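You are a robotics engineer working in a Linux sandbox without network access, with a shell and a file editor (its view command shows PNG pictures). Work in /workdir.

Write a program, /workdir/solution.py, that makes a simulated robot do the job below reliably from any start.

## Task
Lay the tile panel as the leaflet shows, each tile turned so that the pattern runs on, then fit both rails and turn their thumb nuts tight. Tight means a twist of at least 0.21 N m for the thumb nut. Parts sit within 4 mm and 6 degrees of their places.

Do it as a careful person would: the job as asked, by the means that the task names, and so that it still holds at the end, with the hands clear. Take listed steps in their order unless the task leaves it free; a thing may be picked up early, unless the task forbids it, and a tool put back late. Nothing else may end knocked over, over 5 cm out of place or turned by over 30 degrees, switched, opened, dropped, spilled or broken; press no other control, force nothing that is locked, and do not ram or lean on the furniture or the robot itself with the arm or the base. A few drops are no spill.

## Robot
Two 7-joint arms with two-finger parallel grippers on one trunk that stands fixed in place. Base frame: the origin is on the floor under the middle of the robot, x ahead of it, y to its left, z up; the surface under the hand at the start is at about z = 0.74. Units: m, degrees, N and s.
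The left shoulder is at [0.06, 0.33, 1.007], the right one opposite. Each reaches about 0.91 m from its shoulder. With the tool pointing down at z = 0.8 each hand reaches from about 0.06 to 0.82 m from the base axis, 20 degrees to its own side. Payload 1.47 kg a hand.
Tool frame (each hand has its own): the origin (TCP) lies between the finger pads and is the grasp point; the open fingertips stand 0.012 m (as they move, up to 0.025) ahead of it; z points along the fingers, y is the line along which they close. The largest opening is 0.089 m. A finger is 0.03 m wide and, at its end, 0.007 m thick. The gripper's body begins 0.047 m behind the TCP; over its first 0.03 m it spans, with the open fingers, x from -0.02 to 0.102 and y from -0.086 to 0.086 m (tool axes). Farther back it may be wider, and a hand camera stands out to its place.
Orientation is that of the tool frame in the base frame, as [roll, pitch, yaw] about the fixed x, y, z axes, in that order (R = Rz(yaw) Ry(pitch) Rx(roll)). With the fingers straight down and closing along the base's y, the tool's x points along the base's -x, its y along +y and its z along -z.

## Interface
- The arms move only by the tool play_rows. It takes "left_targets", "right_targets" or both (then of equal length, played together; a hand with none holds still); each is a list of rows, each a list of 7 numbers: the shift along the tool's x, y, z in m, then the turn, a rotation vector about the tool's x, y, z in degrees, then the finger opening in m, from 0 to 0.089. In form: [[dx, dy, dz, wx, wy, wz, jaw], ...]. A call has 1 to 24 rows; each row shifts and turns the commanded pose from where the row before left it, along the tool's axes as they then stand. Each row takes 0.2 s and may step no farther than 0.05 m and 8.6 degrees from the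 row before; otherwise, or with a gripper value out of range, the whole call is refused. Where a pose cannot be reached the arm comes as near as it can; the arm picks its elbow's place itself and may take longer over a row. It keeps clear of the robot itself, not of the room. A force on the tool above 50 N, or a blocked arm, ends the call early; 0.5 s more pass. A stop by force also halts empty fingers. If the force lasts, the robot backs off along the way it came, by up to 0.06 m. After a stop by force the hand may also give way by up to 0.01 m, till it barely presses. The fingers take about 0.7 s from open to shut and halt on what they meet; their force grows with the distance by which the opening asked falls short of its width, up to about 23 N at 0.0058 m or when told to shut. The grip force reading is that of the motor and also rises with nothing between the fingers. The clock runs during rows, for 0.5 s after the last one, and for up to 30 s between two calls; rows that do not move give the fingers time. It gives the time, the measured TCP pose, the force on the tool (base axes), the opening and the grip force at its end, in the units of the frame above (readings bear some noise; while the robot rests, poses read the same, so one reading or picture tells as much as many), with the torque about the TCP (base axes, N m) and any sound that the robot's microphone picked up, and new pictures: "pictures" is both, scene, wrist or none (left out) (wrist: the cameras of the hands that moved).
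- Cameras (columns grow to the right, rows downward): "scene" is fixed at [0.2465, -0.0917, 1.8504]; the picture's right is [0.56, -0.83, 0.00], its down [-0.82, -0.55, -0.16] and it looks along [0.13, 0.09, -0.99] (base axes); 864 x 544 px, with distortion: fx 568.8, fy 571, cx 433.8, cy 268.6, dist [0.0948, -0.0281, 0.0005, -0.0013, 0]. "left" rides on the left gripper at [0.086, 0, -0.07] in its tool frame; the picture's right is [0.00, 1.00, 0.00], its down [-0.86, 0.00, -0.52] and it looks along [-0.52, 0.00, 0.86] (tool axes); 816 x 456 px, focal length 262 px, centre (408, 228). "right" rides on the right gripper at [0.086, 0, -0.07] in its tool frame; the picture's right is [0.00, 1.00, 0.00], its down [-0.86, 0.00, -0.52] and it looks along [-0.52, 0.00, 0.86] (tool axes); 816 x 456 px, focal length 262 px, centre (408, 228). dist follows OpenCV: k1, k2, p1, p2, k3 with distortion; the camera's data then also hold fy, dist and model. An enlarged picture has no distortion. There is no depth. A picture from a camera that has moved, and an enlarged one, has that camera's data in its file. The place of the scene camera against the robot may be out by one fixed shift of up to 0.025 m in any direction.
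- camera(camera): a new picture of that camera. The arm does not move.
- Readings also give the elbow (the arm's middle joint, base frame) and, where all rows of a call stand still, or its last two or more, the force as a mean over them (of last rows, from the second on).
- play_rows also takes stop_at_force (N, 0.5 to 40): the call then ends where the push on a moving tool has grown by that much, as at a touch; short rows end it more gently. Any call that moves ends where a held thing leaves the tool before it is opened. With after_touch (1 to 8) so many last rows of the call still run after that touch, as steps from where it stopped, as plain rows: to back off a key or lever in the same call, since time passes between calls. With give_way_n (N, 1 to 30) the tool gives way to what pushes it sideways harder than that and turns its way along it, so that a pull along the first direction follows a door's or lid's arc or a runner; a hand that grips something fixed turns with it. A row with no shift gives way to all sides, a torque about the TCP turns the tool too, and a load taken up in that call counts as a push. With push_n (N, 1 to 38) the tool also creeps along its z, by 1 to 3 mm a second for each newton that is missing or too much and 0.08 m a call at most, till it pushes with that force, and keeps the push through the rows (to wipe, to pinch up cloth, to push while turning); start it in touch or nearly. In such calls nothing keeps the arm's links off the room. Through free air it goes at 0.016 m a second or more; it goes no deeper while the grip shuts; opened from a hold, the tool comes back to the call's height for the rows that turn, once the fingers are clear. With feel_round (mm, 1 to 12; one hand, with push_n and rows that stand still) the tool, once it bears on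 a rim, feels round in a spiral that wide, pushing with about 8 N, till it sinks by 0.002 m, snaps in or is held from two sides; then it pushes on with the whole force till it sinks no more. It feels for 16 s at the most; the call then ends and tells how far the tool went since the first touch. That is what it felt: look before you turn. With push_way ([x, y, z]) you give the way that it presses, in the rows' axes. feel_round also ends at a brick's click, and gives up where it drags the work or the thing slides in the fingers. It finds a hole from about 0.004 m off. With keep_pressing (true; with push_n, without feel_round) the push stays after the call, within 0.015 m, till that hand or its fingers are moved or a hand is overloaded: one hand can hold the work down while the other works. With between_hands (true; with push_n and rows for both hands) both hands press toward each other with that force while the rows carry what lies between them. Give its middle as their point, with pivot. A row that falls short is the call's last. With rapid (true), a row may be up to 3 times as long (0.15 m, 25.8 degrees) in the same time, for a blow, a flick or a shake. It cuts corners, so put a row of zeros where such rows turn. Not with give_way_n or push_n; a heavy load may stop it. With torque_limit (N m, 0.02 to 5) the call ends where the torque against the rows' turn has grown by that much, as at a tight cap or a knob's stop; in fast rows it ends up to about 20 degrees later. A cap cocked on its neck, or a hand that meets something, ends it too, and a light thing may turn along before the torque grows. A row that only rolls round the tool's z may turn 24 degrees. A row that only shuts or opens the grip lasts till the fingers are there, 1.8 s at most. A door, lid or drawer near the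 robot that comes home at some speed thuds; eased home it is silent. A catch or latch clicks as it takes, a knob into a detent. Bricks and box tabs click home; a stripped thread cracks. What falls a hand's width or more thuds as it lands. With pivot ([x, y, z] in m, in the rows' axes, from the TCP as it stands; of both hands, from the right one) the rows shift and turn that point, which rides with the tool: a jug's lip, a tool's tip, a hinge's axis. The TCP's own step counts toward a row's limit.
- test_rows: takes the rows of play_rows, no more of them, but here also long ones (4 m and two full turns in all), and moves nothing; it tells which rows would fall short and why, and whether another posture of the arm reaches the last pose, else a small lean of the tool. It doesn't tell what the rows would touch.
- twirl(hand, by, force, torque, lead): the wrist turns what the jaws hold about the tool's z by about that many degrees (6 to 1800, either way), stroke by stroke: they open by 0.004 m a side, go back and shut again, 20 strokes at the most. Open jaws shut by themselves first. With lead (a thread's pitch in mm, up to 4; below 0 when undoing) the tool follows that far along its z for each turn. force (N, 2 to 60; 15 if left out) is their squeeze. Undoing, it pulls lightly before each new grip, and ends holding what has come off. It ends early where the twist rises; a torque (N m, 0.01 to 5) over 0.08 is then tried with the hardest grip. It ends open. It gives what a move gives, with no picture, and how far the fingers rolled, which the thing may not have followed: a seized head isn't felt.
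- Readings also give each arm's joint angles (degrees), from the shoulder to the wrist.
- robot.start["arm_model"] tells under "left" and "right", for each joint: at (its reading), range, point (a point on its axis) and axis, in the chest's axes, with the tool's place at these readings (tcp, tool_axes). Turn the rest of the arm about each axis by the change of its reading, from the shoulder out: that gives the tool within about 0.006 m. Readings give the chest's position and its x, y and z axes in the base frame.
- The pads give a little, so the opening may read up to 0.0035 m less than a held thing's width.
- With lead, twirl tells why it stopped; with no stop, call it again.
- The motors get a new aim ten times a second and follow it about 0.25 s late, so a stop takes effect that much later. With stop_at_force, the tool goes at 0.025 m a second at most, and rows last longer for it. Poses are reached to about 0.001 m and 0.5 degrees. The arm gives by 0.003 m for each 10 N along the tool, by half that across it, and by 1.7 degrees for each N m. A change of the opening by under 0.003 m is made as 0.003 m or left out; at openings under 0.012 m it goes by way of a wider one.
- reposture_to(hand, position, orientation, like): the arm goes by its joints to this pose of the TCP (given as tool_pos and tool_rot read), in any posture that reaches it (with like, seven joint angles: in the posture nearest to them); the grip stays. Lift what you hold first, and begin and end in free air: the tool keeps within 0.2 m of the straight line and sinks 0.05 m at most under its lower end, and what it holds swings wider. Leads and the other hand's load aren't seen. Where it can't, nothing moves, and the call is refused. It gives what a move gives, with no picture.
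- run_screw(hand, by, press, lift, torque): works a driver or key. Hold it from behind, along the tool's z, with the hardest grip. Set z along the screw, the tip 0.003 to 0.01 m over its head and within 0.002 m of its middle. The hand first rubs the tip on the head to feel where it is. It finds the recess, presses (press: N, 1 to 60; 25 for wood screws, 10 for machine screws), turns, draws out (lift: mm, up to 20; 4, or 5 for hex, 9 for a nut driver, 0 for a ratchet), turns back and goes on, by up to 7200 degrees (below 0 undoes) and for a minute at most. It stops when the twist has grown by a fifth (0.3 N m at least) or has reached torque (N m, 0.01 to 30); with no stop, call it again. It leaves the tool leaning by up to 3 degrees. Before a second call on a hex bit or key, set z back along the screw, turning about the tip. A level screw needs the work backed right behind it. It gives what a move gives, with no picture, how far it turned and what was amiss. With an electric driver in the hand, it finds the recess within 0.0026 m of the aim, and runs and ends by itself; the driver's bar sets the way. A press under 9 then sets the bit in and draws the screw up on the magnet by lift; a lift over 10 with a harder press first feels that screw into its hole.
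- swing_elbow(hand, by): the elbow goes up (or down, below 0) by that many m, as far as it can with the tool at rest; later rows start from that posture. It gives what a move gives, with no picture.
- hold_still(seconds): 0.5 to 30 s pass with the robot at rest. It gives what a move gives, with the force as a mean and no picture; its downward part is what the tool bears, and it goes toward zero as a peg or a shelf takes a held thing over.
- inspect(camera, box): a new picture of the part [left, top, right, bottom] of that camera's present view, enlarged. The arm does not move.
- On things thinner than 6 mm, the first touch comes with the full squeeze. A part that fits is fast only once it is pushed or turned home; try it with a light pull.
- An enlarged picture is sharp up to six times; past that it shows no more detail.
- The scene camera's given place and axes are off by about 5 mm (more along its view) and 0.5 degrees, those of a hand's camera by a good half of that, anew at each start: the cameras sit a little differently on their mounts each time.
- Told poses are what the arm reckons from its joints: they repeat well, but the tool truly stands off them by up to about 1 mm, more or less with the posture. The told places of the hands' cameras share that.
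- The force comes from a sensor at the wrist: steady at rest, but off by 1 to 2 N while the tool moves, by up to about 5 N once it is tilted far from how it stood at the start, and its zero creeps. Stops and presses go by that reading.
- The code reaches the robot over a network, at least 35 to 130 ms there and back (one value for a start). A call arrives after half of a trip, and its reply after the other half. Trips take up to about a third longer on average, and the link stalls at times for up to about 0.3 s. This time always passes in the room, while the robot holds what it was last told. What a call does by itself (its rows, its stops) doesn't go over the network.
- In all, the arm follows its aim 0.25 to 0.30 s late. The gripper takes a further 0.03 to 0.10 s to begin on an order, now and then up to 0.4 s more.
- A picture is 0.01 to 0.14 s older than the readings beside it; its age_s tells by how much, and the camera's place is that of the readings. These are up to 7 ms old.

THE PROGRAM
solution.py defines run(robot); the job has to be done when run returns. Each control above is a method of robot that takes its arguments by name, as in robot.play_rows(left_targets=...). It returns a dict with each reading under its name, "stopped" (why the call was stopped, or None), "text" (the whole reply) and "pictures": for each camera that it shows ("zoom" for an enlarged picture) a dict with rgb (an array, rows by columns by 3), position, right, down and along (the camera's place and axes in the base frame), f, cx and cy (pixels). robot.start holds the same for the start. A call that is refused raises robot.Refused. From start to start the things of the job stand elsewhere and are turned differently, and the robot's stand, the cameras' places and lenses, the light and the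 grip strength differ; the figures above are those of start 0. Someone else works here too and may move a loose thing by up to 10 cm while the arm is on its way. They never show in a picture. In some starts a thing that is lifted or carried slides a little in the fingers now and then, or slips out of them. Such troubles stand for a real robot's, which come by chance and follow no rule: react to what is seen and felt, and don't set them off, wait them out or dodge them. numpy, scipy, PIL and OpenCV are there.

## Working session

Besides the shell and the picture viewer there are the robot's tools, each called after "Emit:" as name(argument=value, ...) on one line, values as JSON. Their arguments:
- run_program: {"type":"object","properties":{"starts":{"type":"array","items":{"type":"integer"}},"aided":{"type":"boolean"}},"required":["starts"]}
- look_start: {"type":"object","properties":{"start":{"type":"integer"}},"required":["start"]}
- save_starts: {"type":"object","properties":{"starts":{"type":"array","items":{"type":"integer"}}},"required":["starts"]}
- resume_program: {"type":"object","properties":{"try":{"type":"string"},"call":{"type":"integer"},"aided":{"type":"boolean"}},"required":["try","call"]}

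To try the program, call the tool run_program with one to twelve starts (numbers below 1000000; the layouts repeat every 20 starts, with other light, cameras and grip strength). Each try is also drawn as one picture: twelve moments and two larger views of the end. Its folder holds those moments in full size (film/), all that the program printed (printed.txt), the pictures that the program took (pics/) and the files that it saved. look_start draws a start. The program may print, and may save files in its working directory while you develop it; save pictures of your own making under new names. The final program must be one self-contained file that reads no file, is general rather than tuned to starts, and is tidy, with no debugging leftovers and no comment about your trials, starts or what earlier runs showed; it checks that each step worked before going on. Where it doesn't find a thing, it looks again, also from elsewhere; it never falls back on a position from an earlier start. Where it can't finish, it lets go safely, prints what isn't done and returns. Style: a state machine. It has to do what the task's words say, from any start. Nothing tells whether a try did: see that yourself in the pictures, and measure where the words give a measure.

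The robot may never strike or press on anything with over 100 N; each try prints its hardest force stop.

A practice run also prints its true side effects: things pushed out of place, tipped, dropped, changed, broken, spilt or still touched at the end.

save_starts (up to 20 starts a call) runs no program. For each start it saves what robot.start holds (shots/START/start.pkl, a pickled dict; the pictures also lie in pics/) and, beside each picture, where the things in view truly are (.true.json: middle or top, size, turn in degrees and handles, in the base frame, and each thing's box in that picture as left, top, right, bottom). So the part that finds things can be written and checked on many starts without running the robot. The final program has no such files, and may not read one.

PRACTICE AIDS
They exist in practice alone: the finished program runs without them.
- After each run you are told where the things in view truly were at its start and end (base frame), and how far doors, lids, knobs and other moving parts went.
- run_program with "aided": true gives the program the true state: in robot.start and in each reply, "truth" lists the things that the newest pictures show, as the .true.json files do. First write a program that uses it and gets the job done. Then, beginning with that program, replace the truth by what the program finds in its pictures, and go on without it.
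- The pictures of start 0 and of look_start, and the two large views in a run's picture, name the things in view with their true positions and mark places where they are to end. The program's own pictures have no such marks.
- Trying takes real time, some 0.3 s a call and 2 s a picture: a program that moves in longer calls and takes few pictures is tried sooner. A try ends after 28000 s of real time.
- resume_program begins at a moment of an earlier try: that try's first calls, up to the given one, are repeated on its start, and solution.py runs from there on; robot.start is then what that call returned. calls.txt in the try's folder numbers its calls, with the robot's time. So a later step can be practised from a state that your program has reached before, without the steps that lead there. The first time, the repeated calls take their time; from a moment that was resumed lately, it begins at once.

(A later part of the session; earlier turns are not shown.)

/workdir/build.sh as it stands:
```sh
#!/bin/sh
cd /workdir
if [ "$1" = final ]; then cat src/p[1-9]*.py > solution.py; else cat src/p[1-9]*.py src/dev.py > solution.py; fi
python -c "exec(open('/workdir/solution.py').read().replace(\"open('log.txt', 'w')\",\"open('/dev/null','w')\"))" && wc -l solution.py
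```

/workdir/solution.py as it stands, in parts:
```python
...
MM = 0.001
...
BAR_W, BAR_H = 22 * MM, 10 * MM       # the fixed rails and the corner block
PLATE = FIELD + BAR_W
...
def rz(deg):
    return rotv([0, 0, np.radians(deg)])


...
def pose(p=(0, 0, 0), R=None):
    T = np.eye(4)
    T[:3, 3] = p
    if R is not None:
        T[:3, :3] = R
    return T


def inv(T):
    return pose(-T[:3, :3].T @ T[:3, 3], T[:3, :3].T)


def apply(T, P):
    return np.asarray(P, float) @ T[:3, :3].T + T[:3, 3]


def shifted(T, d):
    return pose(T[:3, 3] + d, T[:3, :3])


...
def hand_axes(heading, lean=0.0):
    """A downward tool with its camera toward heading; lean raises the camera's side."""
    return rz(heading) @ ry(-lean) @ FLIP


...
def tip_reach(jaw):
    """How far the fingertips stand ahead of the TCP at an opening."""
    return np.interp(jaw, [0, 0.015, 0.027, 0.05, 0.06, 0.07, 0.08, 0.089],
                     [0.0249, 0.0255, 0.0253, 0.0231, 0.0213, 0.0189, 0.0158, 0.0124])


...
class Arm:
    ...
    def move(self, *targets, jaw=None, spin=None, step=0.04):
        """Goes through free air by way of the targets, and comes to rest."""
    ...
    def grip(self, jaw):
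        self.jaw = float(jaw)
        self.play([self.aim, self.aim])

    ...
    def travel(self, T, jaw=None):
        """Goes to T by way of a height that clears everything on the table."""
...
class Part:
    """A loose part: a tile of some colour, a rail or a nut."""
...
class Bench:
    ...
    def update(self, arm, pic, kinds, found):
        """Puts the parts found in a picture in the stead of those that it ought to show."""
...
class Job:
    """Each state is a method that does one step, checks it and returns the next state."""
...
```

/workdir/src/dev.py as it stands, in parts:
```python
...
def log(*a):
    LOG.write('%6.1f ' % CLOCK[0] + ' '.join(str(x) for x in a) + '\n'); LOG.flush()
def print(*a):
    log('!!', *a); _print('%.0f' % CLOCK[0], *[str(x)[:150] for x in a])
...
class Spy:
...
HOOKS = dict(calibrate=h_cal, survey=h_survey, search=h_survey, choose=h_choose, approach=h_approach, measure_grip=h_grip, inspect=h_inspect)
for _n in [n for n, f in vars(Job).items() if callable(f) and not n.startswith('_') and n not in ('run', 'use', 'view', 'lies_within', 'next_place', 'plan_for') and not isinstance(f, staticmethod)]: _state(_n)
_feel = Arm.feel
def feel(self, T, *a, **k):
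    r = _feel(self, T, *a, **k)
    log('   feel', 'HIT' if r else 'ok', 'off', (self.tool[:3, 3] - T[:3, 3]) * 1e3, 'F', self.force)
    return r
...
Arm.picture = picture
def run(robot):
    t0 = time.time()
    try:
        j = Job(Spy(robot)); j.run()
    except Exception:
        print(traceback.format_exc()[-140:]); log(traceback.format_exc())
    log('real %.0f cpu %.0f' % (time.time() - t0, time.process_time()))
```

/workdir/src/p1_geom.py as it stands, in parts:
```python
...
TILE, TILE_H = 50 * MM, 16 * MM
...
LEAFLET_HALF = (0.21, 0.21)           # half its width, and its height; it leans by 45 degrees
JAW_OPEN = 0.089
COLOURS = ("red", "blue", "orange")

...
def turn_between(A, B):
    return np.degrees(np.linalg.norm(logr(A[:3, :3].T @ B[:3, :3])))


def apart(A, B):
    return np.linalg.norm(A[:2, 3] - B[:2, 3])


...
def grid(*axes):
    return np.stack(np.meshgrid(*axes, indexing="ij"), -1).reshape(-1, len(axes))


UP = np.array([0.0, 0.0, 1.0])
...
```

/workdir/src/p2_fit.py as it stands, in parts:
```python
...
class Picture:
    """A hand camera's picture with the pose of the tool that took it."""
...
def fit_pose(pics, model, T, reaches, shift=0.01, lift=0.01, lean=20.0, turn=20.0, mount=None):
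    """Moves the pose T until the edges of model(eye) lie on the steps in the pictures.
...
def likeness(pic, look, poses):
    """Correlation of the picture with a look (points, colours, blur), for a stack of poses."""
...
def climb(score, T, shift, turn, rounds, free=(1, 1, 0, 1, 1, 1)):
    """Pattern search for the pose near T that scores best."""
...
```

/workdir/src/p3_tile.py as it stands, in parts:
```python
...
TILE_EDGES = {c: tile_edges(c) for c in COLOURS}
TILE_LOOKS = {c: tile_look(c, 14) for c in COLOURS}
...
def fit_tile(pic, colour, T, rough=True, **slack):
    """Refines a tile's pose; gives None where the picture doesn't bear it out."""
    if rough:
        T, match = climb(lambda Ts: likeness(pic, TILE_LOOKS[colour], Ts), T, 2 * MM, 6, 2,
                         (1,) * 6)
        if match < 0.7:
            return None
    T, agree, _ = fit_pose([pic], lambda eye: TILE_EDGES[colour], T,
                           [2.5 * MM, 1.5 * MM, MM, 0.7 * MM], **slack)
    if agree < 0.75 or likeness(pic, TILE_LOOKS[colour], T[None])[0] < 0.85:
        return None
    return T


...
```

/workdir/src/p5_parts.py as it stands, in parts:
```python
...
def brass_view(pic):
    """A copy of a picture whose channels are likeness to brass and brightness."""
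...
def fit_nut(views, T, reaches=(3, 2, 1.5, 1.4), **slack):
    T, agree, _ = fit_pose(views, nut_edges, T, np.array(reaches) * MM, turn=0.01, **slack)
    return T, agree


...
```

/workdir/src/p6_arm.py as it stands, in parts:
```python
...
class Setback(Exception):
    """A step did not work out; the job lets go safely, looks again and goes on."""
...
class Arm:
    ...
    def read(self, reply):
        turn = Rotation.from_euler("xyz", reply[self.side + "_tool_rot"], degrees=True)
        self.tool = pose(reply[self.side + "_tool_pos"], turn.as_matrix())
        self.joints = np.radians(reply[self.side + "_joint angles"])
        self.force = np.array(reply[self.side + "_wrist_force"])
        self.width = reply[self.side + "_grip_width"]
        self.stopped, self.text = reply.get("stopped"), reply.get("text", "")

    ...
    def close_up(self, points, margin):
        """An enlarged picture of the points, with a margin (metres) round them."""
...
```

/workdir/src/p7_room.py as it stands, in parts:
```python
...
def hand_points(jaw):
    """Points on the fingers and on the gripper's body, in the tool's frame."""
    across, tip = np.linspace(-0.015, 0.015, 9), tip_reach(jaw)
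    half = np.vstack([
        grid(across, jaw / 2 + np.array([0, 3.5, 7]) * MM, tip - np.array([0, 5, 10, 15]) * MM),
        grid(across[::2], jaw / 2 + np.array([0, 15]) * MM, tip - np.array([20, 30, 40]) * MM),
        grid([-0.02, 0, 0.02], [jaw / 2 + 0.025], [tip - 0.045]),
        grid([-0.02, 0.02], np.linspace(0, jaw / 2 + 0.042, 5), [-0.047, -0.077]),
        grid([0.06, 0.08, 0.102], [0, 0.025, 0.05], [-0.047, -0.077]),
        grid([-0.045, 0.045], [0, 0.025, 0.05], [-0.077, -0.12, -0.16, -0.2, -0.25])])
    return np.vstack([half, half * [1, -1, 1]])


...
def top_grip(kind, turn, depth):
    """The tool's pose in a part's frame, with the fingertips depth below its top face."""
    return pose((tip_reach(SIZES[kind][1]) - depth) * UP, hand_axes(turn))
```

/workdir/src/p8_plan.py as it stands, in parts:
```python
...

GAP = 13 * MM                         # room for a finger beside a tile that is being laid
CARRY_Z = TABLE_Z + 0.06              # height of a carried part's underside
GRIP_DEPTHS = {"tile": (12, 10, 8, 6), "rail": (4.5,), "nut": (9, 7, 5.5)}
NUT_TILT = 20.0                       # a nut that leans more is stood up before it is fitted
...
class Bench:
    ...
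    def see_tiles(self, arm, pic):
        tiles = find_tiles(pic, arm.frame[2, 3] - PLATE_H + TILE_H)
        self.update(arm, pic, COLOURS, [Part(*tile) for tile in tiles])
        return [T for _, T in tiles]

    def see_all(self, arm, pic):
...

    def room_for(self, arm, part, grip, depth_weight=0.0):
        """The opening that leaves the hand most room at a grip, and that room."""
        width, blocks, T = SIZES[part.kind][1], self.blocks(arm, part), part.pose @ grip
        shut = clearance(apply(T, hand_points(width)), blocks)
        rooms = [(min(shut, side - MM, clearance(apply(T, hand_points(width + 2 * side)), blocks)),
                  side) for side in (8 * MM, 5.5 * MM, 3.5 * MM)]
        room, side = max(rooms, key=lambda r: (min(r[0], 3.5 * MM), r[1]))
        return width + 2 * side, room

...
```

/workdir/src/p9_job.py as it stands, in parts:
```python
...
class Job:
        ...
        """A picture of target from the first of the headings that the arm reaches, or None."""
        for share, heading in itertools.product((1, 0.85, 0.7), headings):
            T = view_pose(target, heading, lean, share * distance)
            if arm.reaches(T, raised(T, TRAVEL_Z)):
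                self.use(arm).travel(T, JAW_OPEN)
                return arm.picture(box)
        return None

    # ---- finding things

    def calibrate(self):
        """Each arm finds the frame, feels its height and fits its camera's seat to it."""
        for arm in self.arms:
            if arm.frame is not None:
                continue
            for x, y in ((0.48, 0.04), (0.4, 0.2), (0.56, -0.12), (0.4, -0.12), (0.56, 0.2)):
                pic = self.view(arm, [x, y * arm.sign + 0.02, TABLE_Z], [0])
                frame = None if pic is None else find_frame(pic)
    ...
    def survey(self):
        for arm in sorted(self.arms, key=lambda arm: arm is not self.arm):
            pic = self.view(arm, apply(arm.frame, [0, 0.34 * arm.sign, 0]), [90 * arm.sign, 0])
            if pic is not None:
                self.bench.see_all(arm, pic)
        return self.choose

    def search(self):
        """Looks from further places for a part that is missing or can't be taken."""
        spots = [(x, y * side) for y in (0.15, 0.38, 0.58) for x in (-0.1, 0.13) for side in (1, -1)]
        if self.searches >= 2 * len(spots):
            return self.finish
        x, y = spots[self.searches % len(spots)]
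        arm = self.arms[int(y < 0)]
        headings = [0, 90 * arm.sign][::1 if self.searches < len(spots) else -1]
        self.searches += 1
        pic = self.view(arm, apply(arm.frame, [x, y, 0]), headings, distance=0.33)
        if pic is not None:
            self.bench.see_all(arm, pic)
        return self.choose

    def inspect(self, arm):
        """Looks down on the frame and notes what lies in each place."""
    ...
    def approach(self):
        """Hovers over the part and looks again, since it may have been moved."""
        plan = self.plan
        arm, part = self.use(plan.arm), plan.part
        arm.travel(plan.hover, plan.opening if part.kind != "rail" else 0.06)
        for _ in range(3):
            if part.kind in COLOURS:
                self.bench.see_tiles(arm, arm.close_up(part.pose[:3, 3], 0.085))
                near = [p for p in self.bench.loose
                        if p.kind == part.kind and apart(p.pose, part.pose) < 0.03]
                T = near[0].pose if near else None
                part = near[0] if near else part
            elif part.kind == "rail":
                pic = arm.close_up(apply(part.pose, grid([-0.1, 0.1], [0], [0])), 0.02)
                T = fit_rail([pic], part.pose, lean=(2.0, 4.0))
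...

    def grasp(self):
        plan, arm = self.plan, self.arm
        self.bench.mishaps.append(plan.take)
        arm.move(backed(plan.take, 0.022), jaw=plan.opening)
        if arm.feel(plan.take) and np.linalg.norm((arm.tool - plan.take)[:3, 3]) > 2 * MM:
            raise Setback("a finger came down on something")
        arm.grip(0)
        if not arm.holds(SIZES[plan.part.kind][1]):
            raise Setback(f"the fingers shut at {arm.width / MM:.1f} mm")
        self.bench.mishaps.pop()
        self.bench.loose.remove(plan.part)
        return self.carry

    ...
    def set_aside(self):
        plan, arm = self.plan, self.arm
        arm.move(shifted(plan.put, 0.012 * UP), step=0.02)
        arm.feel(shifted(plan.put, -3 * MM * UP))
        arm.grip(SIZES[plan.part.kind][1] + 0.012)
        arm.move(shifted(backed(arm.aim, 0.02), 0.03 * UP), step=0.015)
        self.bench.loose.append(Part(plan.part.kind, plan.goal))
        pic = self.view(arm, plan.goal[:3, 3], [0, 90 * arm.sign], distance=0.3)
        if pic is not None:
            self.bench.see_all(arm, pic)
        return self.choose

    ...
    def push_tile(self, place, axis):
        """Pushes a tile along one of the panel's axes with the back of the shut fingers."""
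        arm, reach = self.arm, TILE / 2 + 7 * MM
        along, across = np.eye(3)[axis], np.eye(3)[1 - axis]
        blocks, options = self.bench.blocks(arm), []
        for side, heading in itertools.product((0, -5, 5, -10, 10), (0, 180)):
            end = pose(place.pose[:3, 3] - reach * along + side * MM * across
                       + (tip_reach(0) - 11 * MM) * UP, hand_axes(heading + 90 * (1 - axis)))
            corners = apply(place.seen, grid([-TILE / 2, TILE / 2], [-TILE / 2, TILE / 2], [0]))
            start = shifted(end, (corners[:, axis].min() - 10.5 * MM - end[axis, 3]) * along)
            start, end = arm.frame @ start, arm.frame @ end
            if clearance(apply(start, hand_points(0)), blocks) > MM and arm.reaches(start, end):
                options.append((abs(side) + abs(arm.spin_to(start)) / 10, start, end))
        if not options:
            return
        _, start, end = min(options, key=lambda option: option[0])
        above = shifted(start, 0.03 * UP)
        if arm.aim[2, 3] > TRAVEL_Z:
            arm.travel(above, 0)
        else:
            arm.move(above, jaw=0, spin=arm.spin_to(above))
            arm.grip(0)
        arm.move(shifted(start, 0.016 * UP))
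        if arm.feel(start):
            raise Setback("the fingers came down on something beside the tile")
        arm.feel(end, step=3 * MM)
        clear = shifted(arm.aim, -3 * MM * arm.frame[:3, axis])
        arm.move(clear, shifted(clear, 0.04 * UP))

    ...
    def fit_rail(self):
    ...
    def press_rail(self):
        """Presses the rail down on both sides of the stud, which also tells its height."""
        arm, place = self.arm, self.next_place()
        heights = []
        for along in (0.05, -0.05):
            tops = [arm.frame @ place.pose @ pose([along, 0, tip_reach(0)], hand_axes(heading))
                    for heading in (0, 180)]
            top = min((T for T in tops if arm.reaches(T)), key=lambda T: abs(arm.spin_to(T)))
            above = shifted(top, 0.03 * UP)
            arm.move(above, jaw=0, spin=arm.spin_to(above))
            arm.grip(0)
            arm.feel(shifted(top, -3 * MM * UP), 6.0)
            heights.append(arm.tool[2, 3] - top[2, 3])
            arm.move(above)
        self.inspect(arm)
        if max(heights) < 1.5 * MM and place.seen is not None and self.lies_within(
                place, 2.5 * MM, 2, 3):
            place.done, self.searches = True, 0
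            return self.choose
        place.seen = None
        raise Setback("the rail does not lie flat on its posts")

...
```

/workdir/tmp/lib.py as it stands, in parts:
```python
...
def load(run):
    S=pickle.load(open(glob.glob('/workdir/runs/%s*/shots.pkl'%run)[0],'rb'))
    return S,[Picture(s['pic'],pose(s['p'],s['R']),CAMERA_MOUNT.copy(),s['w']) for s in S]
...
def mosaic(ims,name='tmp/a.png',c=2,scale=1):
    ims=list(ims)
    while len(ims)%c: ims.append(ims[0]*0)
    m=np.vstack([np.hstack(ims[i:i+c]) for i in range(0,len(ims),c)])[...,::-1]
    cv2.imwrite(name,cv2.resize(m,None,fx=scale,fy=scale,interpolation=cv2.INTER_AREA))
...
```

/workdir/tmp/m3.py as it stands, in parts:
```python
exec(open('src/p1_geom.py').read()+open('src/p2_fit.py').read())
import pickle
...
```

Emit:
run_program(starts=[0], aided=true)

```text
start 0: the program ran to its end; ended at 2156 s after 1330 calls; force stops 0; side effects: none; picture: runs/011_start0/film.png
truly, at the start (base frame, m): little red tile middle [0.491, 0.3, 0.76], turned -70.0 degrees; little blue tile middle [0.618, 0.442, 0.755], turned -122.0 degrees; little blue tile middle [0.414, 0.176, 0.76], turned 161.0 degrees; little red tile middle [0.407, -0.204, 0.76], turned 1.0 degrees; little blue tile middle [0.406, -0.283, 0.76], turned -92.0 degrees; little orange tile middle [0.406, -0.371, 0.76], turned -91.0 degrees; little orange tile middle [0.488, 0.195, 0.76], turned -92.0 degrees; little blue tile middle [0.488, -0.283, 0.76], turned 88.0 degrees; little blue tile middle [0.57, 0.195, 0.76], turned -3.0 degrees; little orange tile middle [0.506, -0.382, 0.76], turned -179.0 degrees; little orange tile middle [0.562, -0.207, 0.76], turned 126.0 degrees; little blue tile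 middle [0.498, 0.444, 0.755], turned 114.0 degrees; little red tile middle [0.385, 0.296, 0.76], turned 11.0 degrees; little blue tile middle [0.569, 0.273, 0.76], turned -8.0 degrees; little blue tile middle [0.488, -0.195, 0.76], turned -90.0 degrees; little red tile middle [0.438, -0.442, 0.754], turned -93.0 degrees
truly, at the end (base frame, m): little red tile middle [0.605, 0.063, 0.772], turned -90.0 degrees; little blue tile middle [0.618, 0.443, 0.755], turned -122.0 degrees; little blue tile middle [0.414, 0.176, 0.76], turned 161.0 degrees; little red tile middle [0.407, -0.204, 0.76], turned 1.0 degrees; little blue tile middle [0.406, -0.283, 0.76], turned -92.0 degrees; little orange tile middle [0.406, -0.371, 0.76], turned -91.0 degrees; little orange tile middle [0.488, 0.195, 0.76], turned -92.0 degrees; little blue tile middle [0.488, -0.283, 0.76], turned 88.0 degrees; little blue tile middle [0.57, 0.195, 0.76], turned -3.0 degrees; little orange tile middle [0.506, -0.382, 0.76], turned -179.0 degrees; little orange tile middle [0.562, -0.207, 0.76], turned 126.0 degrees; little blue tile middle [0.498, 0.445, 0.755], turned 113.0 degrees; little red tile middle [0.41, 0.28, 0.76], turned -83.0 degrees; little blue tile middle [0.569, 0.273, 0.76], turned -8.0 degrees; little blue tile middle [0.488, -0.195, 0.76], turned -90.0 degrees; little red tile middle [0.438, -0.443, 0.754], turned -92.0 degrees
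gers came down on something beside the tile
1341 Setback in adjust_tile: the fingers came down on something beside the tile
1366 Setback in adjust_tile: the fingers came down on something beside the tile
1408 Setback in lay_tile: the fingers came down on something beside the tile
1433 Setback in adjust_tile: the fingers came down on something beside the tile
1459 Setback in adjust_tile: the fingers came down on something beside the tile
1484 Setback in adjust_tile: the fingers came down on something beside the tile
1510 Setback in adjust_tile: the fingers came down on something beside the tile
1535 Setback in adjust_tile: the fingers came down on something beside the tile
1578 Setback in lay_tile: the fingers came down on something beside the tile
1604 Setback in adjust_tile: the fingers came down on something beside the tile
1631 Setback in adjust_tile: the fingers came down on something beside the tile
1657 Setback in adjust_tile: the fingers came down on something beside the tile
1684 Setback in adjust_tile: the fingers came down on something beside the tile
1711 Setback in adjust_tile: the fingers came down on something beside the tile
1754 Setback in lay_tile: the fingers came down on something beside the tile
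1780 Setback in adjust_tile: the fingers came down on something beside the tile
1806 Setback in adjust_tile: the fingers came down on something beside the tile
1834 Setback in adjust_tile: the fingers came down on something beside the tile
1859 Setback in adjust_tile: the fingers came down on something beside the tile
1885 Setback in adjust_tile: the fingers came down on something beside the tile
1928 Setback in lay_tile: the fingers came down on something beside the tile
1954 Setback in adjust_tile: the fingers came down on something beside the tile
1980 Setback in adjust_tile: the fingers came down on something beside the tile
2006 Setback in adjust_tile: the fingers came down on something beside the tile
2032 Setback in adjust_tile: the fingers came down on something beside the tile
2057 Setback in adjust_tile: the fingers came down on something beside the tile
2087 Setback in carry: the left arm did not arrive: stopped in row 4 (left hand): the held thing left the tool; the commanded pose is now the measured one
2146 Setback in lay_tile: the fingers came down on something beside the tile
2156 Not done: the red tile in row 1, column 1; the blue tile in row 1, column 2; the blue tile in row 1, column 3; the red tile in row 1, column 4; the bl
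```

```bash
cd /workdir; sed -n 8,48p runs/011_start0/log.txt | cut -c1-200; grep -n "in hand" runs/011_start0/log.txt | cut -c1-150; tail -1 runs/011_start0/log.txt
```

```text
 117.3   loose red(407, -203) red(438, -444) blu(489, -283) blu(488, -196) blu(409, -284) ora(406, -370) ora(506, -381) ora(562, -206) rai(652, -274) nut(572, -432) red(492, 299) red(386, 296) blu(568
 117.3 plan left red (386.1 296.0 768.5 y100.3 t0.6) -> the red tile in row 1, column 1 grip (0.0 0.0 11.1 y90.0 t0.0) open 66 cost 12.1 gap 0
 117.3 #79 approach left
 125.3   seen (386.0 295.1 767.8 y100.4 t0.2) truth-est [-1.   0.9  0.2] open 66
 125.3 #82 grasp left
 128.4    feel ok off [-0.   0.2 -0.2] F [0.3 0.  0.3]
 129.8 #85 carry left
 139.5 #88 lay_tile left
 139.5 #88 measure_grip left
 139.5 !! Setback in lay_tile: the part doesn't sit in the fingers as it should
 139.5 #89 recover left
 147.5    feel HIT off [ 0.3 -0.1  6.9] F [0.  0.  0.5]
 150.9 #94 inspect left
 155.2   panel  loose 19
 155.2 #97 survey left
 168.8   loose red(570, 359) red(491, 299) blu(569, 198) blu(417, 181) blu(568, 273) blu(618, 442) blu(499, 444) ora(488, 194) rai(671, 271) nut(413, 430) red(407, -203) red(438, -444) blu(409, -284) 
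 168.8 plan left red (491.8 299.7 770.0 y20.0 t1.3) -> the red tile in row 1, column 1 grip (0.0 0.0 11.1 y90.0 t0.0) open 66 cost 13.2 gap 0
 168.8 #105 approach right
 179.7   seen (491.5 298.9 767.7 y19.9 t0.4) truth-est [-0.6  1.1  0.3] open 66
 179.7 #110 grasp left
 182.8    feel ok off [-0.4 -0.1 -0.1] F [0.2 0.2 0.5]
 184.5 #113 carry left
 188.7 #115 lay_tile left
 188.7 #115 measure_grip left
 188.7 !! Setback in lay_tile: the part doesn't sit in the fingers as it should
 188.7 #116 recover left
 196.6    feel HIT off [1.  0.  6.8] F [ 0.  -0.2  0.6]
 200.0 #121 inspect left
 204.4   panel  loose 20
 204.4 #124 survey left
 218.0   loose red(470, 299) red(570, 359) blu(568, 198) blu(618, 442) blu(568, 274) blu(417, 181) blu(499, 445) ora(488, 194) rai(671, 271) nut(413, 430) red(407, -204) red(438, -444) blu(409, -284) 
 218.0 plan left red (470.9 300.0 769.0 y-0.1 t0.8) -> the red tile in row 1, column 1 grip (0.0 0.0 11.1 y90.0 t0.0) open 66 cost 13.0 gap 0
 218.0 #132 approach right
 228.0   seen (470.8 299.4 767.9 y-0.2 t0.3) truth-est [-0.8  0.6  0.1] open 66
 228.0 #137 grasp left
 231.0    feel ok off [ 0.1  0.2 -0.8] F [-0.1  0.1  0.6]
 232.8 #140 carry left
 236.1    #142 stopped: stopped in row 6 (left hand): the held thing left the tool; the commanded pose is now the measured one
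 236.1 !! Setback in carry: the left arm did not arrive: stopped in row 6 (left hand): the held thing left the tool; the commanded pose is now the measured one
 236.1 #142 recover left
 237.7 #143 inspect left
254: 890.3   in hand (-0.37 -0.30 -0.27 | 0.42 -0.16 0.01) w 50.0 truth-est [-0.   0.8 -0.2]
321:1059.0   in hand (-0.36 -0.36 0.16 | -0.01 -0.17 0.03) w 50.0 truth-est [ 0.2  0.5 -0. ]
388:1226.8   in hand (0.35 -0.35 -0.26 | 0.03 0.05 0.01) w 50.0 truth-est [-0.1  0.5  0.3]
455:1396.2   in hand (-0.15 -0.39 -0.36 | -0.22 0.02 0.06) w 50.0 truth-est [ 0.6  0.4 -0.4]
522:1565.4   in hand (0.38 -0.35 -0.75 | 0.06 -0.10 -0.00) w 50.0 truth-est [-0.4  1.1  0.1]
589:1741.5   in hand (-0.18 -0.37 0.05 | -0.10 -0.09 0.23) w 50.0 truth-est [-0.   0.9 -0.1]
656:1915.7   in hand (0.00 -0.31 -0.08 | 0.31 -0.09 0.04) w 50.0 truth-est [-0.1  0.9  0.7]
737:2133.5   in hand (-0.64 -0.35 -0.00 | 0.07 -0.14 -0.02) w 50.0 truth-est [0.4 0.8 0.1]
2155.8 real 1831 cpu 111
```

```bash
cd /workdir && sed -n 250,275p runs/011_start0/log.txt | cut -c1-200; cat >> tmp/lib.py <<'E'
def run_pics(run):
    d=glob.glob('/workdir/runs/%s*'%run)[0]
    M=pickle.load(open(d+'/meta.pkl','rb'))
    files=[f for f in sorted(glob.glob(d+'/pics/*.png'),key=lambda f:int(f.split('/')[-1].split('_')[0])) if not f.split('/')[-1].startswith('000_')]
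    assert abs(len(files)-len(M))<=1,(len(files),len(M))
    def get(n):
        i=[k for k,m in enumerate(M) if m['n']==n][0]; m=M[i]
        rgb=cv2.imread(files[i])[...,::-1]
        p=Picture(dict(rgb=rgb,f=m['f'],cx=m['c'][0],cy=m['c'][1]),m['tool'],m['mount'],m['jaw'],m['gain']); p.m=m; p.raw=rgb
        return p
    return M,get
E
cat > tmp/v.py <<'E'
exec(open('/workdir/tmp/lib.py').read())
M,get=run_pics(sys.argv[1])
ns=[m['n'] for m in M]
sel=[min(n for n in ns if n>=int(a)) for a in sys.argv[2:]]
print(sel)
c=2 if len(sel)<=4 else 3
mosaic([get(n).raw for n in sel],'tmp/a.png',min(c,len(sel)),0.8 if c==2 else 0.6)
E
python tmp/v.py 011 89 116 143 97; grep -c . runs/011_start0/calls.txt; grep -n "Setback" runs/011_start0/log.txt | head -16 | cut -c1-150
```

```text
 884.9    feel ok off [-0.7 -0.6 -0.4] F [-0.5  0.2  0.5]
 886.3 #510 carry left
 890.3 #512 lay_tile left
 890.3 #512 measure_grip left
 890.3   in hand (-0.37 -0.30 -0.27 | 0.42 -0.16 0.01) w 50.0 truth-est [-0.   0.8 -0.2]
 893.4    feel ok off [ 0.3 -0.3  0.2] F [-0.4  0.5 -0.7]
 894.4    feel ok off [-0.5 -0.1 -0.4] F [-1.7  0.9 -0.6]
 895.6    feel HIT off [-0.4 -0.4  1.2] F [-0.8  0.6  0.6]
 895.6 #517 let_go left
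 897.8 #519 push_tile left
 902.6    feel HIT off [0.4 0.1 3. ] F [-1.   0.9  0.9]
 902.6 !! Setback in lay_tile: the fingers came down on something beside the tile
 902.6 #523 recover left
 904.6 #524 inspect left
 907.8   panel 0:0.2,-14.0,-0.0 loose 19
 907.8 #527 survey left
 921.1   loose red(410, 280) blu(568, 198) blu(618, 442) blu(417, 181) blu(500, 444) blu(568, 273) ora(488, 194) rai(671, 270) nut(414, 430) red(407, -203) red(438, -444) blu(489, -283) blu(489, -196)
 921.1 #535 adjust_tile right
 921.1 #535 push_tile right
 927.7    feel HIT off [-0.  -0.3  3.2] F [0.1 0.7 0.8]
 927.7 !! Setback in adjust_tile: the fingers came down on something beside the tile
 927.7 #539 recover right
 929.7 #540 inspect right
 933.0   panel 0:0.3,-14.0,0.1 loose 18
 933.0 #543 survey right
 946.5   loose red(408, -204) red(438, -444) blu(489, -283) blu(488, -196) blu(409, -284) ora(406, -370) ora(506, -381) ora(562, -206) rai(652, -274) nut(572, -432) red(411, 280) blu(569, 198) blu(618
[89, 116, 146, 97]
1330
17: 139.5 !! Setback in lay_tile: the part doesn't sit in the fingers as it should
32: 188.7 !! Setback in lay_tile: the part doesn't sit in the fingers as it should
46: 236.1 !! Setback in carry: the left arm did not arrive: stopped in row 6 (left hand): the held thing left the tool; the commanded pose is now the 
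60: 274.1 !! Setback in lay_tile: the part doesn't sit in the fingers as it should
75: 321.1 !! Setback in lay_tile: the part doesn't sit in the fingers as it should
90: 370.2 !! Setback in lay_tile: the part doesn't sit in the fingers as it should
105: 420.8 !! Setback in lay_tile: the part doesn't sit in the fingers as it should
120: 469.2 !! Setback in lay_tile: the part doesn't sit in the fingers as it should
135: 519.6 !! Setback in lay_tile: the part doesn't sit in the fingers as it should
150: 568.2 !! Setback in lay_tile: the part doesn't sit in the fingers as it should
165: 615.4 !! Setback in lay_tile: the part doesn't sit in the fingers as it should
180: 662.1 !! Setback in lay_tile: the part doesn't sit in the fingers as it should
195: 709.3 !! Setback in lay_tile: the part doesn't sit in the fingers as it should
210: 756.2 !! Setback in lay_tile: the part doesn't sit in the fingers as it should
225: 805.0 !! Setback in lay_tile: the part doesn't sit in the fingers as it should
239: 849.1 !! Setback in carry: the left arm did not arrive: stopped in row 5 (left hand): the held thing left the tool; the commanded pose is now the
```

View /workdir/tmp/a.png

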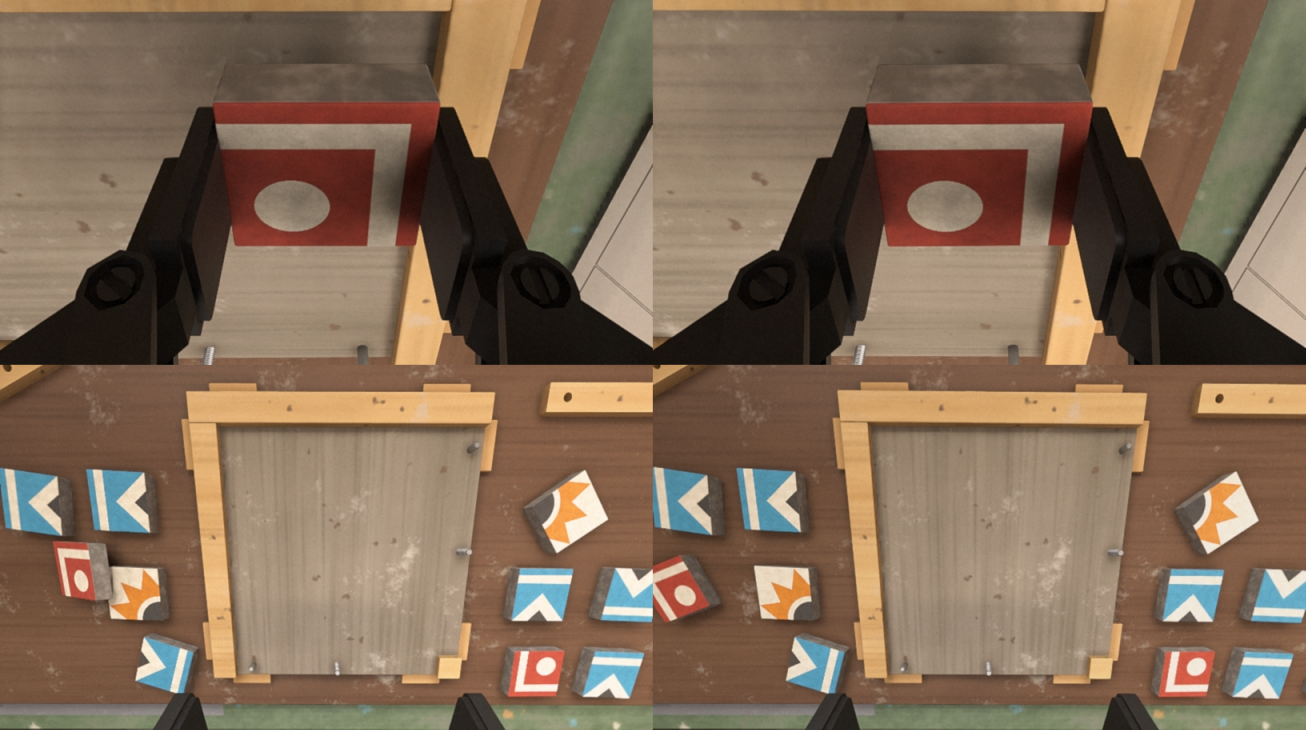

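```bash
cd /workdir && cat >> src/dev.py <<'E'
RESUME = None
MAXSET = 6
_rec = Job.recover
def recover(self):
    if self.setbacks > MAXSET: return None
    return _rec(self)
Job.recover = recover
_choose = Job.choose
def choose(self):
    b = self.bench
    STATES[self.robot.n] = pickle.dumps(dict(arms=[(a.frame, a.mount, a.gain, a.jaw, a.parked, a.aim) for a in self.arms], arm=self.arms.index(self.arm), places=[vars(p) for p in b.places], loose=[vars(p) for p in b.loose], leaflet=b.leaflet, start=START[0]))
    pickle.dump(STATES, open('states.pkl', 'wb'))
    return _choose(self)
Job.choose = choose
STATES = {}; START = [None]
def make_job(robot):
    spy = Spy(robot)
    if RESUME:
        s = pickle.loads(pickle.load(open('/workdir/runs/%s/states.pkl' % RESUME[0], 'rb'))[RESUME[1]])
        spy.start = {**s['start'], **{k: v for k, v in robot.start.items() if k != 'pictures' and v is not None}}
        spy.n = RESUME[1]
    START[0] = {k: spy.start[k] for k in spy.start if k not in ('pictures', 'truth', 'text')}
    START[0]['pictures'] = {k: dict(f=v['f'], cx=v['cx'], cy=v['cy'], rgb=np.zeros((456, 816, 0))) for k, v in spy.start['pictures'].items()}
    j = Job(spy)
    if RESUME:
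        for a, v in zip(j.arms, s['arms']): a.frame, a.mount, a.gain, a.jaw, a.parked, a.aim = v
        j.arm = j.arms[s['arm']]; j.bench.leaflet = s['leaflet']
        for p, v in zip(j.bench.places, s['places']): vars(p).update({k: x for k, x in v.items() if k in ('seen', 'done', 'tries', 'pushes')})
        j.bench.loose = [Part(**v) for v in s['loose']]
        j.calibrate = j.choose
    return j
def run(robot):
    t0 = time.time()
    try:
        j = make_job(robot); j.run()
    except Exception:
        print(traceback.format_exc()[-140:]); log(traceback.format_exc())
    log('real %.0f cpu %.0f' % (time.time() - t0, time.process_time()))
E
python - <<'E'
p='/workdir/src/dev.py'; s=open(p).read()
i=s.index("def run(robot):"); j=s.index("RESUME = None")
open(p,'w').write(s[:i]+s[j:])
E
./build.sh; cat >> solution.py <<'E'
def run(robot):
    log(list(robot.start.keys()))
    try: log(len(open('/workdir/build.sh').read()))
    except Exception as e: log('no file', e)
    j = Job(Spy(robot)); arm = j.arms[1]
    F = pose([0.5289, 0.0003, 0.7637], rz(-0.1))
    arm.travel(F @ pose([0.16, 0, 0.08], hand_axes(90)), 0)
    for jaw, head, half in ((0, 90, 0), (0.03, 90, 0.015), (0.0, 0, 0)):
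        for over in ((1.5, 3, 5, 7, 9, 11, 13, 16, 19) if jaw == 0 and head == 90 else (2, 7, 12, 18)):
            th = 0.007 if head == 90 else 0.015
            s = F @ pose([PLATE + half + th + 0.011, 0, BAR_H - over * MM + tip_reach(jaw)], hand_axes(head))
            if over < 2.5: arm.move(shifted(arm.aim, [0, 0, 0.03])); arm.move(shifted(s, [0, 0, 0.03]), jaw=jaw); arm.grip(jaw)
            arm.move(s)
            hit = arm.feel(shifted(s, [-0.016, 0, 0]), 3.0, 1.5 * MM)
            log('jaw', jaw, 'head', head, 'over', over, hit, 'thick %.1f' % ((apply(inv(F), arm.tool[:3, 3])[0] - PLATE - half) * 1e3), 'z %.1f' % ((arm.tool[2, 3] - s[2, 3]) * 1e3), arm.width)
            arm.move(s)
E
```

```text
1719 solution.py
```

Emit:
resume_program(try="011_start0", call=70)

```text
start 0: the program ran to its end; ended at 194 s after 63 calls; force stops 0; side effects: none; picture: runs/012_start0/film.png
truly, at the start (base frame, m): little red tile middle [0.491, 0.3, 0.76], turned -70.0 degrees; little blue tile middle [0.618, 0.442, 0.755], turned -122.0 degrees; little blue tile middle [0.414, 0.176, 0.76], turned 161.0 degrees; little red tile middle [0.407, -0.204, 0.76], turned 1.0 degrees; little blue tile middle [0.406, -0.283, 0.76], turned -92.0 degrees; little orange tile middle [0.406, -0.371, 0.76], turned -91.0 degrees; little orange tile middle [0.488, 0.195, 0.76], turned -92.0 degrees; little blue tile middle [0.488, -0.283, 0.76], turned 88.0 degrees; little blue tile middle [0.57, 0.195, 0.76], turned -3.0 degrees; little orange tile middle [0.506, -0.382, 0.76], turned -179.0 degrees; little orange tile middle [0.562, -0.207, 0.76], turned 126.0 degrees; little blue tile middle [0.498, 0.444, 0.755], turned 114.0 degrees; little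 red tile middle [0.385, 0.296, 0.76], turned 11.0 degrees; little blue tile middle [0.569, 0.273, 0.76], turned -8.0 degrees; little blue tile middle [0.488, -0.195, 0.76], turned -90.0 degrees; little red tile middle [0.438, -0.442, 0.754], turned -93.0 degrees
truly, at the end (base frame, m): little red tile middle [0.491, 0.3, 0.76], turned -70.0 degrees; little blue tile middle [0.618, 0.442, 0.755], turned -122.0 degrees; little blue tile middle [0.414, 0.176, 0.76], turned 161.0 degrees; little red tile middle [0.407, -0.204, 0.76], turned 1.0 degrees; little blue tile middle [0.406, -0.283, 0.76], turned -92.0 degrees; little orange tile middle [0.406, -0.371, 0.76], turned -91.0 degrees; little orange tile middle [0.488, 0.195, 0.76], turned -92.0 degrees; little blue tile middle [0.488, -0.283, 0.76], turned 88.0 degrees; little blue tile middle [0.57, 0.195, 0.76], turned -3.0 degrees; little orange tile middle [0.506, -0.382, 0.76], turned -179.0 degrees; little orange tile middle [0.562, -0.207, 0.76], turned 126.0 degrees; little blue tile middle [0.498, 0.444, 0.755], turned 113.0 degrees; little red tile middle [0.385, 0.296, 0.76], turned 11.0 degrees; little blue tile middle [0.569, 0.273, 0.76], turned -8.0 degrees; little blue tile middle [0.488, -0.195, 0.76], turned -90.0 degrees; little red tile middle [0.437, -0.443, 0.754], turned -93.0 degrees
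```

```bash
cd /workdir && grep -v feel runs/012_start0/log.txt | cut -c1-420
```

```text
   0.0 ['stopped', 'text', 'time', 'left_tool_pos', 'left_tool_rot', 'left_wrist_force', 'left_torque', 'left_grip_width', 'left_grasp_force', 'left_joint angles', 'left_elbow', 'right_tool_pos', 'right_tool_rot', 'right_wrist_force', 'right_torque', 'right_grip_width', 'right_grasp_force', 'right_joint angles', 'right_elbow', "right joints allow a turn about the tool's z of", 'chest position', 'chest axes', 'picture
   0.0 270
 114.8 jaw 0 head 90 over 1.5 False thick 2.6 z 1.5 0.0
 119.9 jaw 0 head 90 over 3 True thick 3.9 z 2.9 0.0
 124.6 jaw 0 head 90 over 5 True thick 5.7 z 0.9 0.0
 129.4 jaw 0 head 90 over 7 True thick 5.6 z 0.5 0.0
 133.2 jaw 0 head 90 over 9 True thick 12.3 z -0.3 0.0
 137.0 jaw 0 head 90 over 11 True thick 12.3 z -0.7 0.0
 140.7 jaw 0 head 90 over 13 True thick 12.3 z 0.7 0.0
 144.6 jaw 0 head 90 over 16 True thick 12.3 z -0.0 0.0
 148.4 jaw 0 head 90 over 19 True thick 12.0 z 0.4 0.0
 156.4 jaw 0.03 head 90 over 2 True thick 5.2 z 2.2 0.03
 161.4 jaw 0.03 head 90 over 7 True thick 4.3 z 1.3 0.0296
 165.3 jaw 0.03 head 90 over 12 True thick 12.8 z 0.5 0.0296
 169.0 jaw 0.03 head 90 over 18 True thick 13.0 z -0.3 0.0296
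 179.0 jaw 0.0 head 0 over 2 True thick 13.9 z 1.0 0.0
 184.0 jaw 0.0 head 0 over 7 True thick 14.0 z 0.5 0.0
 188.6 jaw 0.0 head 0 over 12 True thick 14.1 z 0.5 0.0
 193.3 jaw 0.0 head 0 over 18 True thick 14.2 z -0.2 0.0
```

```bash
cd /workdir && cat > tmp/t10.py <<'E'
exec(open('/workdir/tmp/lib.py').read())
M,get=run_pics('011')
for n in (89,116,513):
    p=get(n)
    for turn in (0,90,180,270):
        T=p.tool@inv(top_grip('red',turn,.012))
        T,match=climb(lambda Ts: likeness(p,TILE_LOOKS['red'],Ts),T,2*MM,6,2,(1,)*6)
        T,agree,_=fit_pose([p],lambda e:TILE_EDGES['red'],T,[2.5*MM,1.5*MM,MM,.7*MM])
        print(n,turn,'%.2f %.2f %.2f'%(match,agree,likeness(p,TILE_LOOKS['red'],T[None])[0]))
E
python tmp/t10.py
```

```text
89 0 0.34 0.34 0.30
89 90 0.83 1.00 0.82
89 180 0.35 0.34 0.31
89 270 0.36 0.27 0.32
116 0 0.33 0.34 0.29
116 90 0.81 1.00 0.81
116 180 0.35 0.35 0.30
116 270 0.33 0.23 0.29
513 0 0.90 1.00 0.91
513 90 0.42 0.29 0.40
513 180 0.39 0.23 0.30
513 270 0.43 0.38 0.39
```

```bash
cd /workdir && python - <<'E'
def sub(p,*pairs):
    s=open(p).read()
    for a,b in pairs:
        assert a in s,(p,a)
        s=s.replace(a,b)
    open(p,'w').write(s)
sub('src/p3_tile.py',("if match < 0.7:","if match < 0.55:"),("T[None])[0] < 0.85","T[None])[0] < 0.65"))
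sub('src/p7_room.py',("""        grid(across, jaw / 2 + np.array([0, 3.5, 7]) * MM, tip - np.array([0, 5, 10, 15]) * MM),
        grid(across[::2], jaw / 2 + np.array([0, 15]) * MM, tip - np.array([20, 30, 40]) * MM),
""","""        grid(across, jaw / 2 + np.array([0, 3.5, 7]) * MM, tip - np.array([0, 4]) * MM),
        grid(across, jaw / 2 + np.array([0, 0.5, 1]) * FINGER, tip - np.array([8, 13, 18]) * MM),
        grid(across[::2], jaw / 2 + np.array([0, 17]) * MM, tip - np.array([25, 32, 40]) * MM),
"""))
sub('src/p1_geom.py',("JAW_OPEN = 0.089","JAW_OPEN = 0.089\nFINGER = 13.3 * MM                    # a finger's thickness behind its thin end"))
sub('src/p8_plan.py',("GAP = 13 * MM ","GAP = 19 * MM "),('"tile": (12, 10, 8, 6)','"tile": (12, 10, 7, 5.5)'),("def room_for(self, arm, part, grip, depth_weight=0.0)","def room_for(self, arm, part, grip)"))
s=open('src/p9_job.py').read()
i=s.index("        for _ in range(3):\n            if part.kind in COLOURS:"); j=s.index("    def grasp(self)")
s=s[:i]+'''        before = part.pose
        if part.kind in COLOURS:
            self.bench.see_tiles(arm, arm.close_up(before[:3, 3], 0.085))
            part = next((p for p in self.bench.loose if p is not part and p.kind == part.kind
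                         and apart(p.pose, before) < 0.025), None)
            T = None if part is None else part.pose
        elif part.kind == "rail":
            pic = arm.close_up(apply(before, grid([-0.1, 0.1], [0], [0])), 0.02)
            T = fit_rail([pic], before, lean=(2.0, 4.0))
        else:
            view = brass_view(arm.close_up(before[:3, 3], 0.03))
            T, agree = fit_nut([view], before, lift=0.5 * MM, lean=2.0)
            T = T if agree > 0.6 else None
        if T is None:
            self.bench.mishaps.append(plan.take)
            raise Setback("the part is no longer where it was")
        part.pose, plan.part = T, part
        plan.opening, room = self.bench.room_for(arm, part, plan.grip)
        if apart(T, before) > 0.012 or turn_between(T, before) > 12 or room < -MM:
            self.bench.mishaps.append(plan.take)
            return self.choose
        return self.grasp

'''+s[j:]
s=s.replace("arm, reach = self.arm, TILE / 2 + 7 * MM","arm, reach = self.arm, TILE / 2 + FINGER")
s=s.replace("(tip_reach(0) - 11 * MM) * UP","(tip_reach(0) - 12.5 * MM) * UP")
s=s.replace("corners[:, axis].min() - 10.5 * MM - end[axis, 3]","corners[:, axis].min() - FINGER - 3.5 * MM - end[axis, 3]")
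s=s.replace('''        self.inspect(arm)
        return self.survey if self.setbacks < 60 else self.finish''','''        here = arm.tool[:3, 3]
        if np.abs(apply(inv(arm.frame), here)[1]) > PLATE:
            self.look_at(arm, [*here[:2], arm.frame[2, 3]], [90 * arm.sign, 0], 0.4)
        if np.abs(apply(inv(arm.frame), here)[1]) < PLATE + 0.1:
            self.inspect(arm)
        return self.choose if self.setbacks < 60 else self.finish''')
s=s.replace('''    # ---- finding things
''','''    def look_at(self, arm, target, headings, distance):
        pic = self.view(arm, target, headings, distance=distance)
        if pic is not None:
            self.bench.see_all(arm, pic)

    # ---- finding things
''')
s=s.replace('''            pic = self.view(arm, apply(arm.frame, [0, 0.34 * arm.sign, 0]), [90 * arm.sign, 0])
            if pic is not None:
                self.bench.see_all(arm, pic)
''','''            self.look_at(arm, apply(arm.frame, [0, 0.34 * arm.sign, 0]), [90 * arm.sign, 0], 0.42)
''')
s=s.replace('''        pic = self.view(arm, apply(arm.frame, [x, y, 0]), headings, distance=0.33)
        if pic is not None:
            self.bench.see_all(arm, pic)
''','''        self.look_at(arm, apply(arm.frame, [x, y, 0]), headings, 0.33)
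''')
s=s.replace('''        pic = self.view(arm, plan.goal[:3, 3], [0, 90 * arm.sign], distance=0.3)
        if pic is not None:
            self.bench.see_all(arm, pic)
''','''        self.look_at(arm, plan.goal[:3, 3], [0, 90 * arm.sign], 0.3)
''')
open('src/p9_job.py','w').write(s)
sub('src/dev.py',("'lies_within',","'lies_within', 'look_at', 'let_go',"))
open('tmp/ed.py','w').write('''def sub(p,*pairs):
    p='/workdir/src/'+p; s=open(p).read()
    for a,b in pairs:
        assert s.count(a)==1,(p,s.count(a),a)
        s=s.replace(a,b)
    open(p,'w').write(s)
def between(p,a,b,new):
    p='/workdir/src/'+p; s=open(p).read()
    i=s.index(a); j=s.index(b,i+1) if b else len(s)
    open(p,'w').write(s[:i]+new+s[j:])
''')
E
./build.sh
```

```text
1720 solution.py
```

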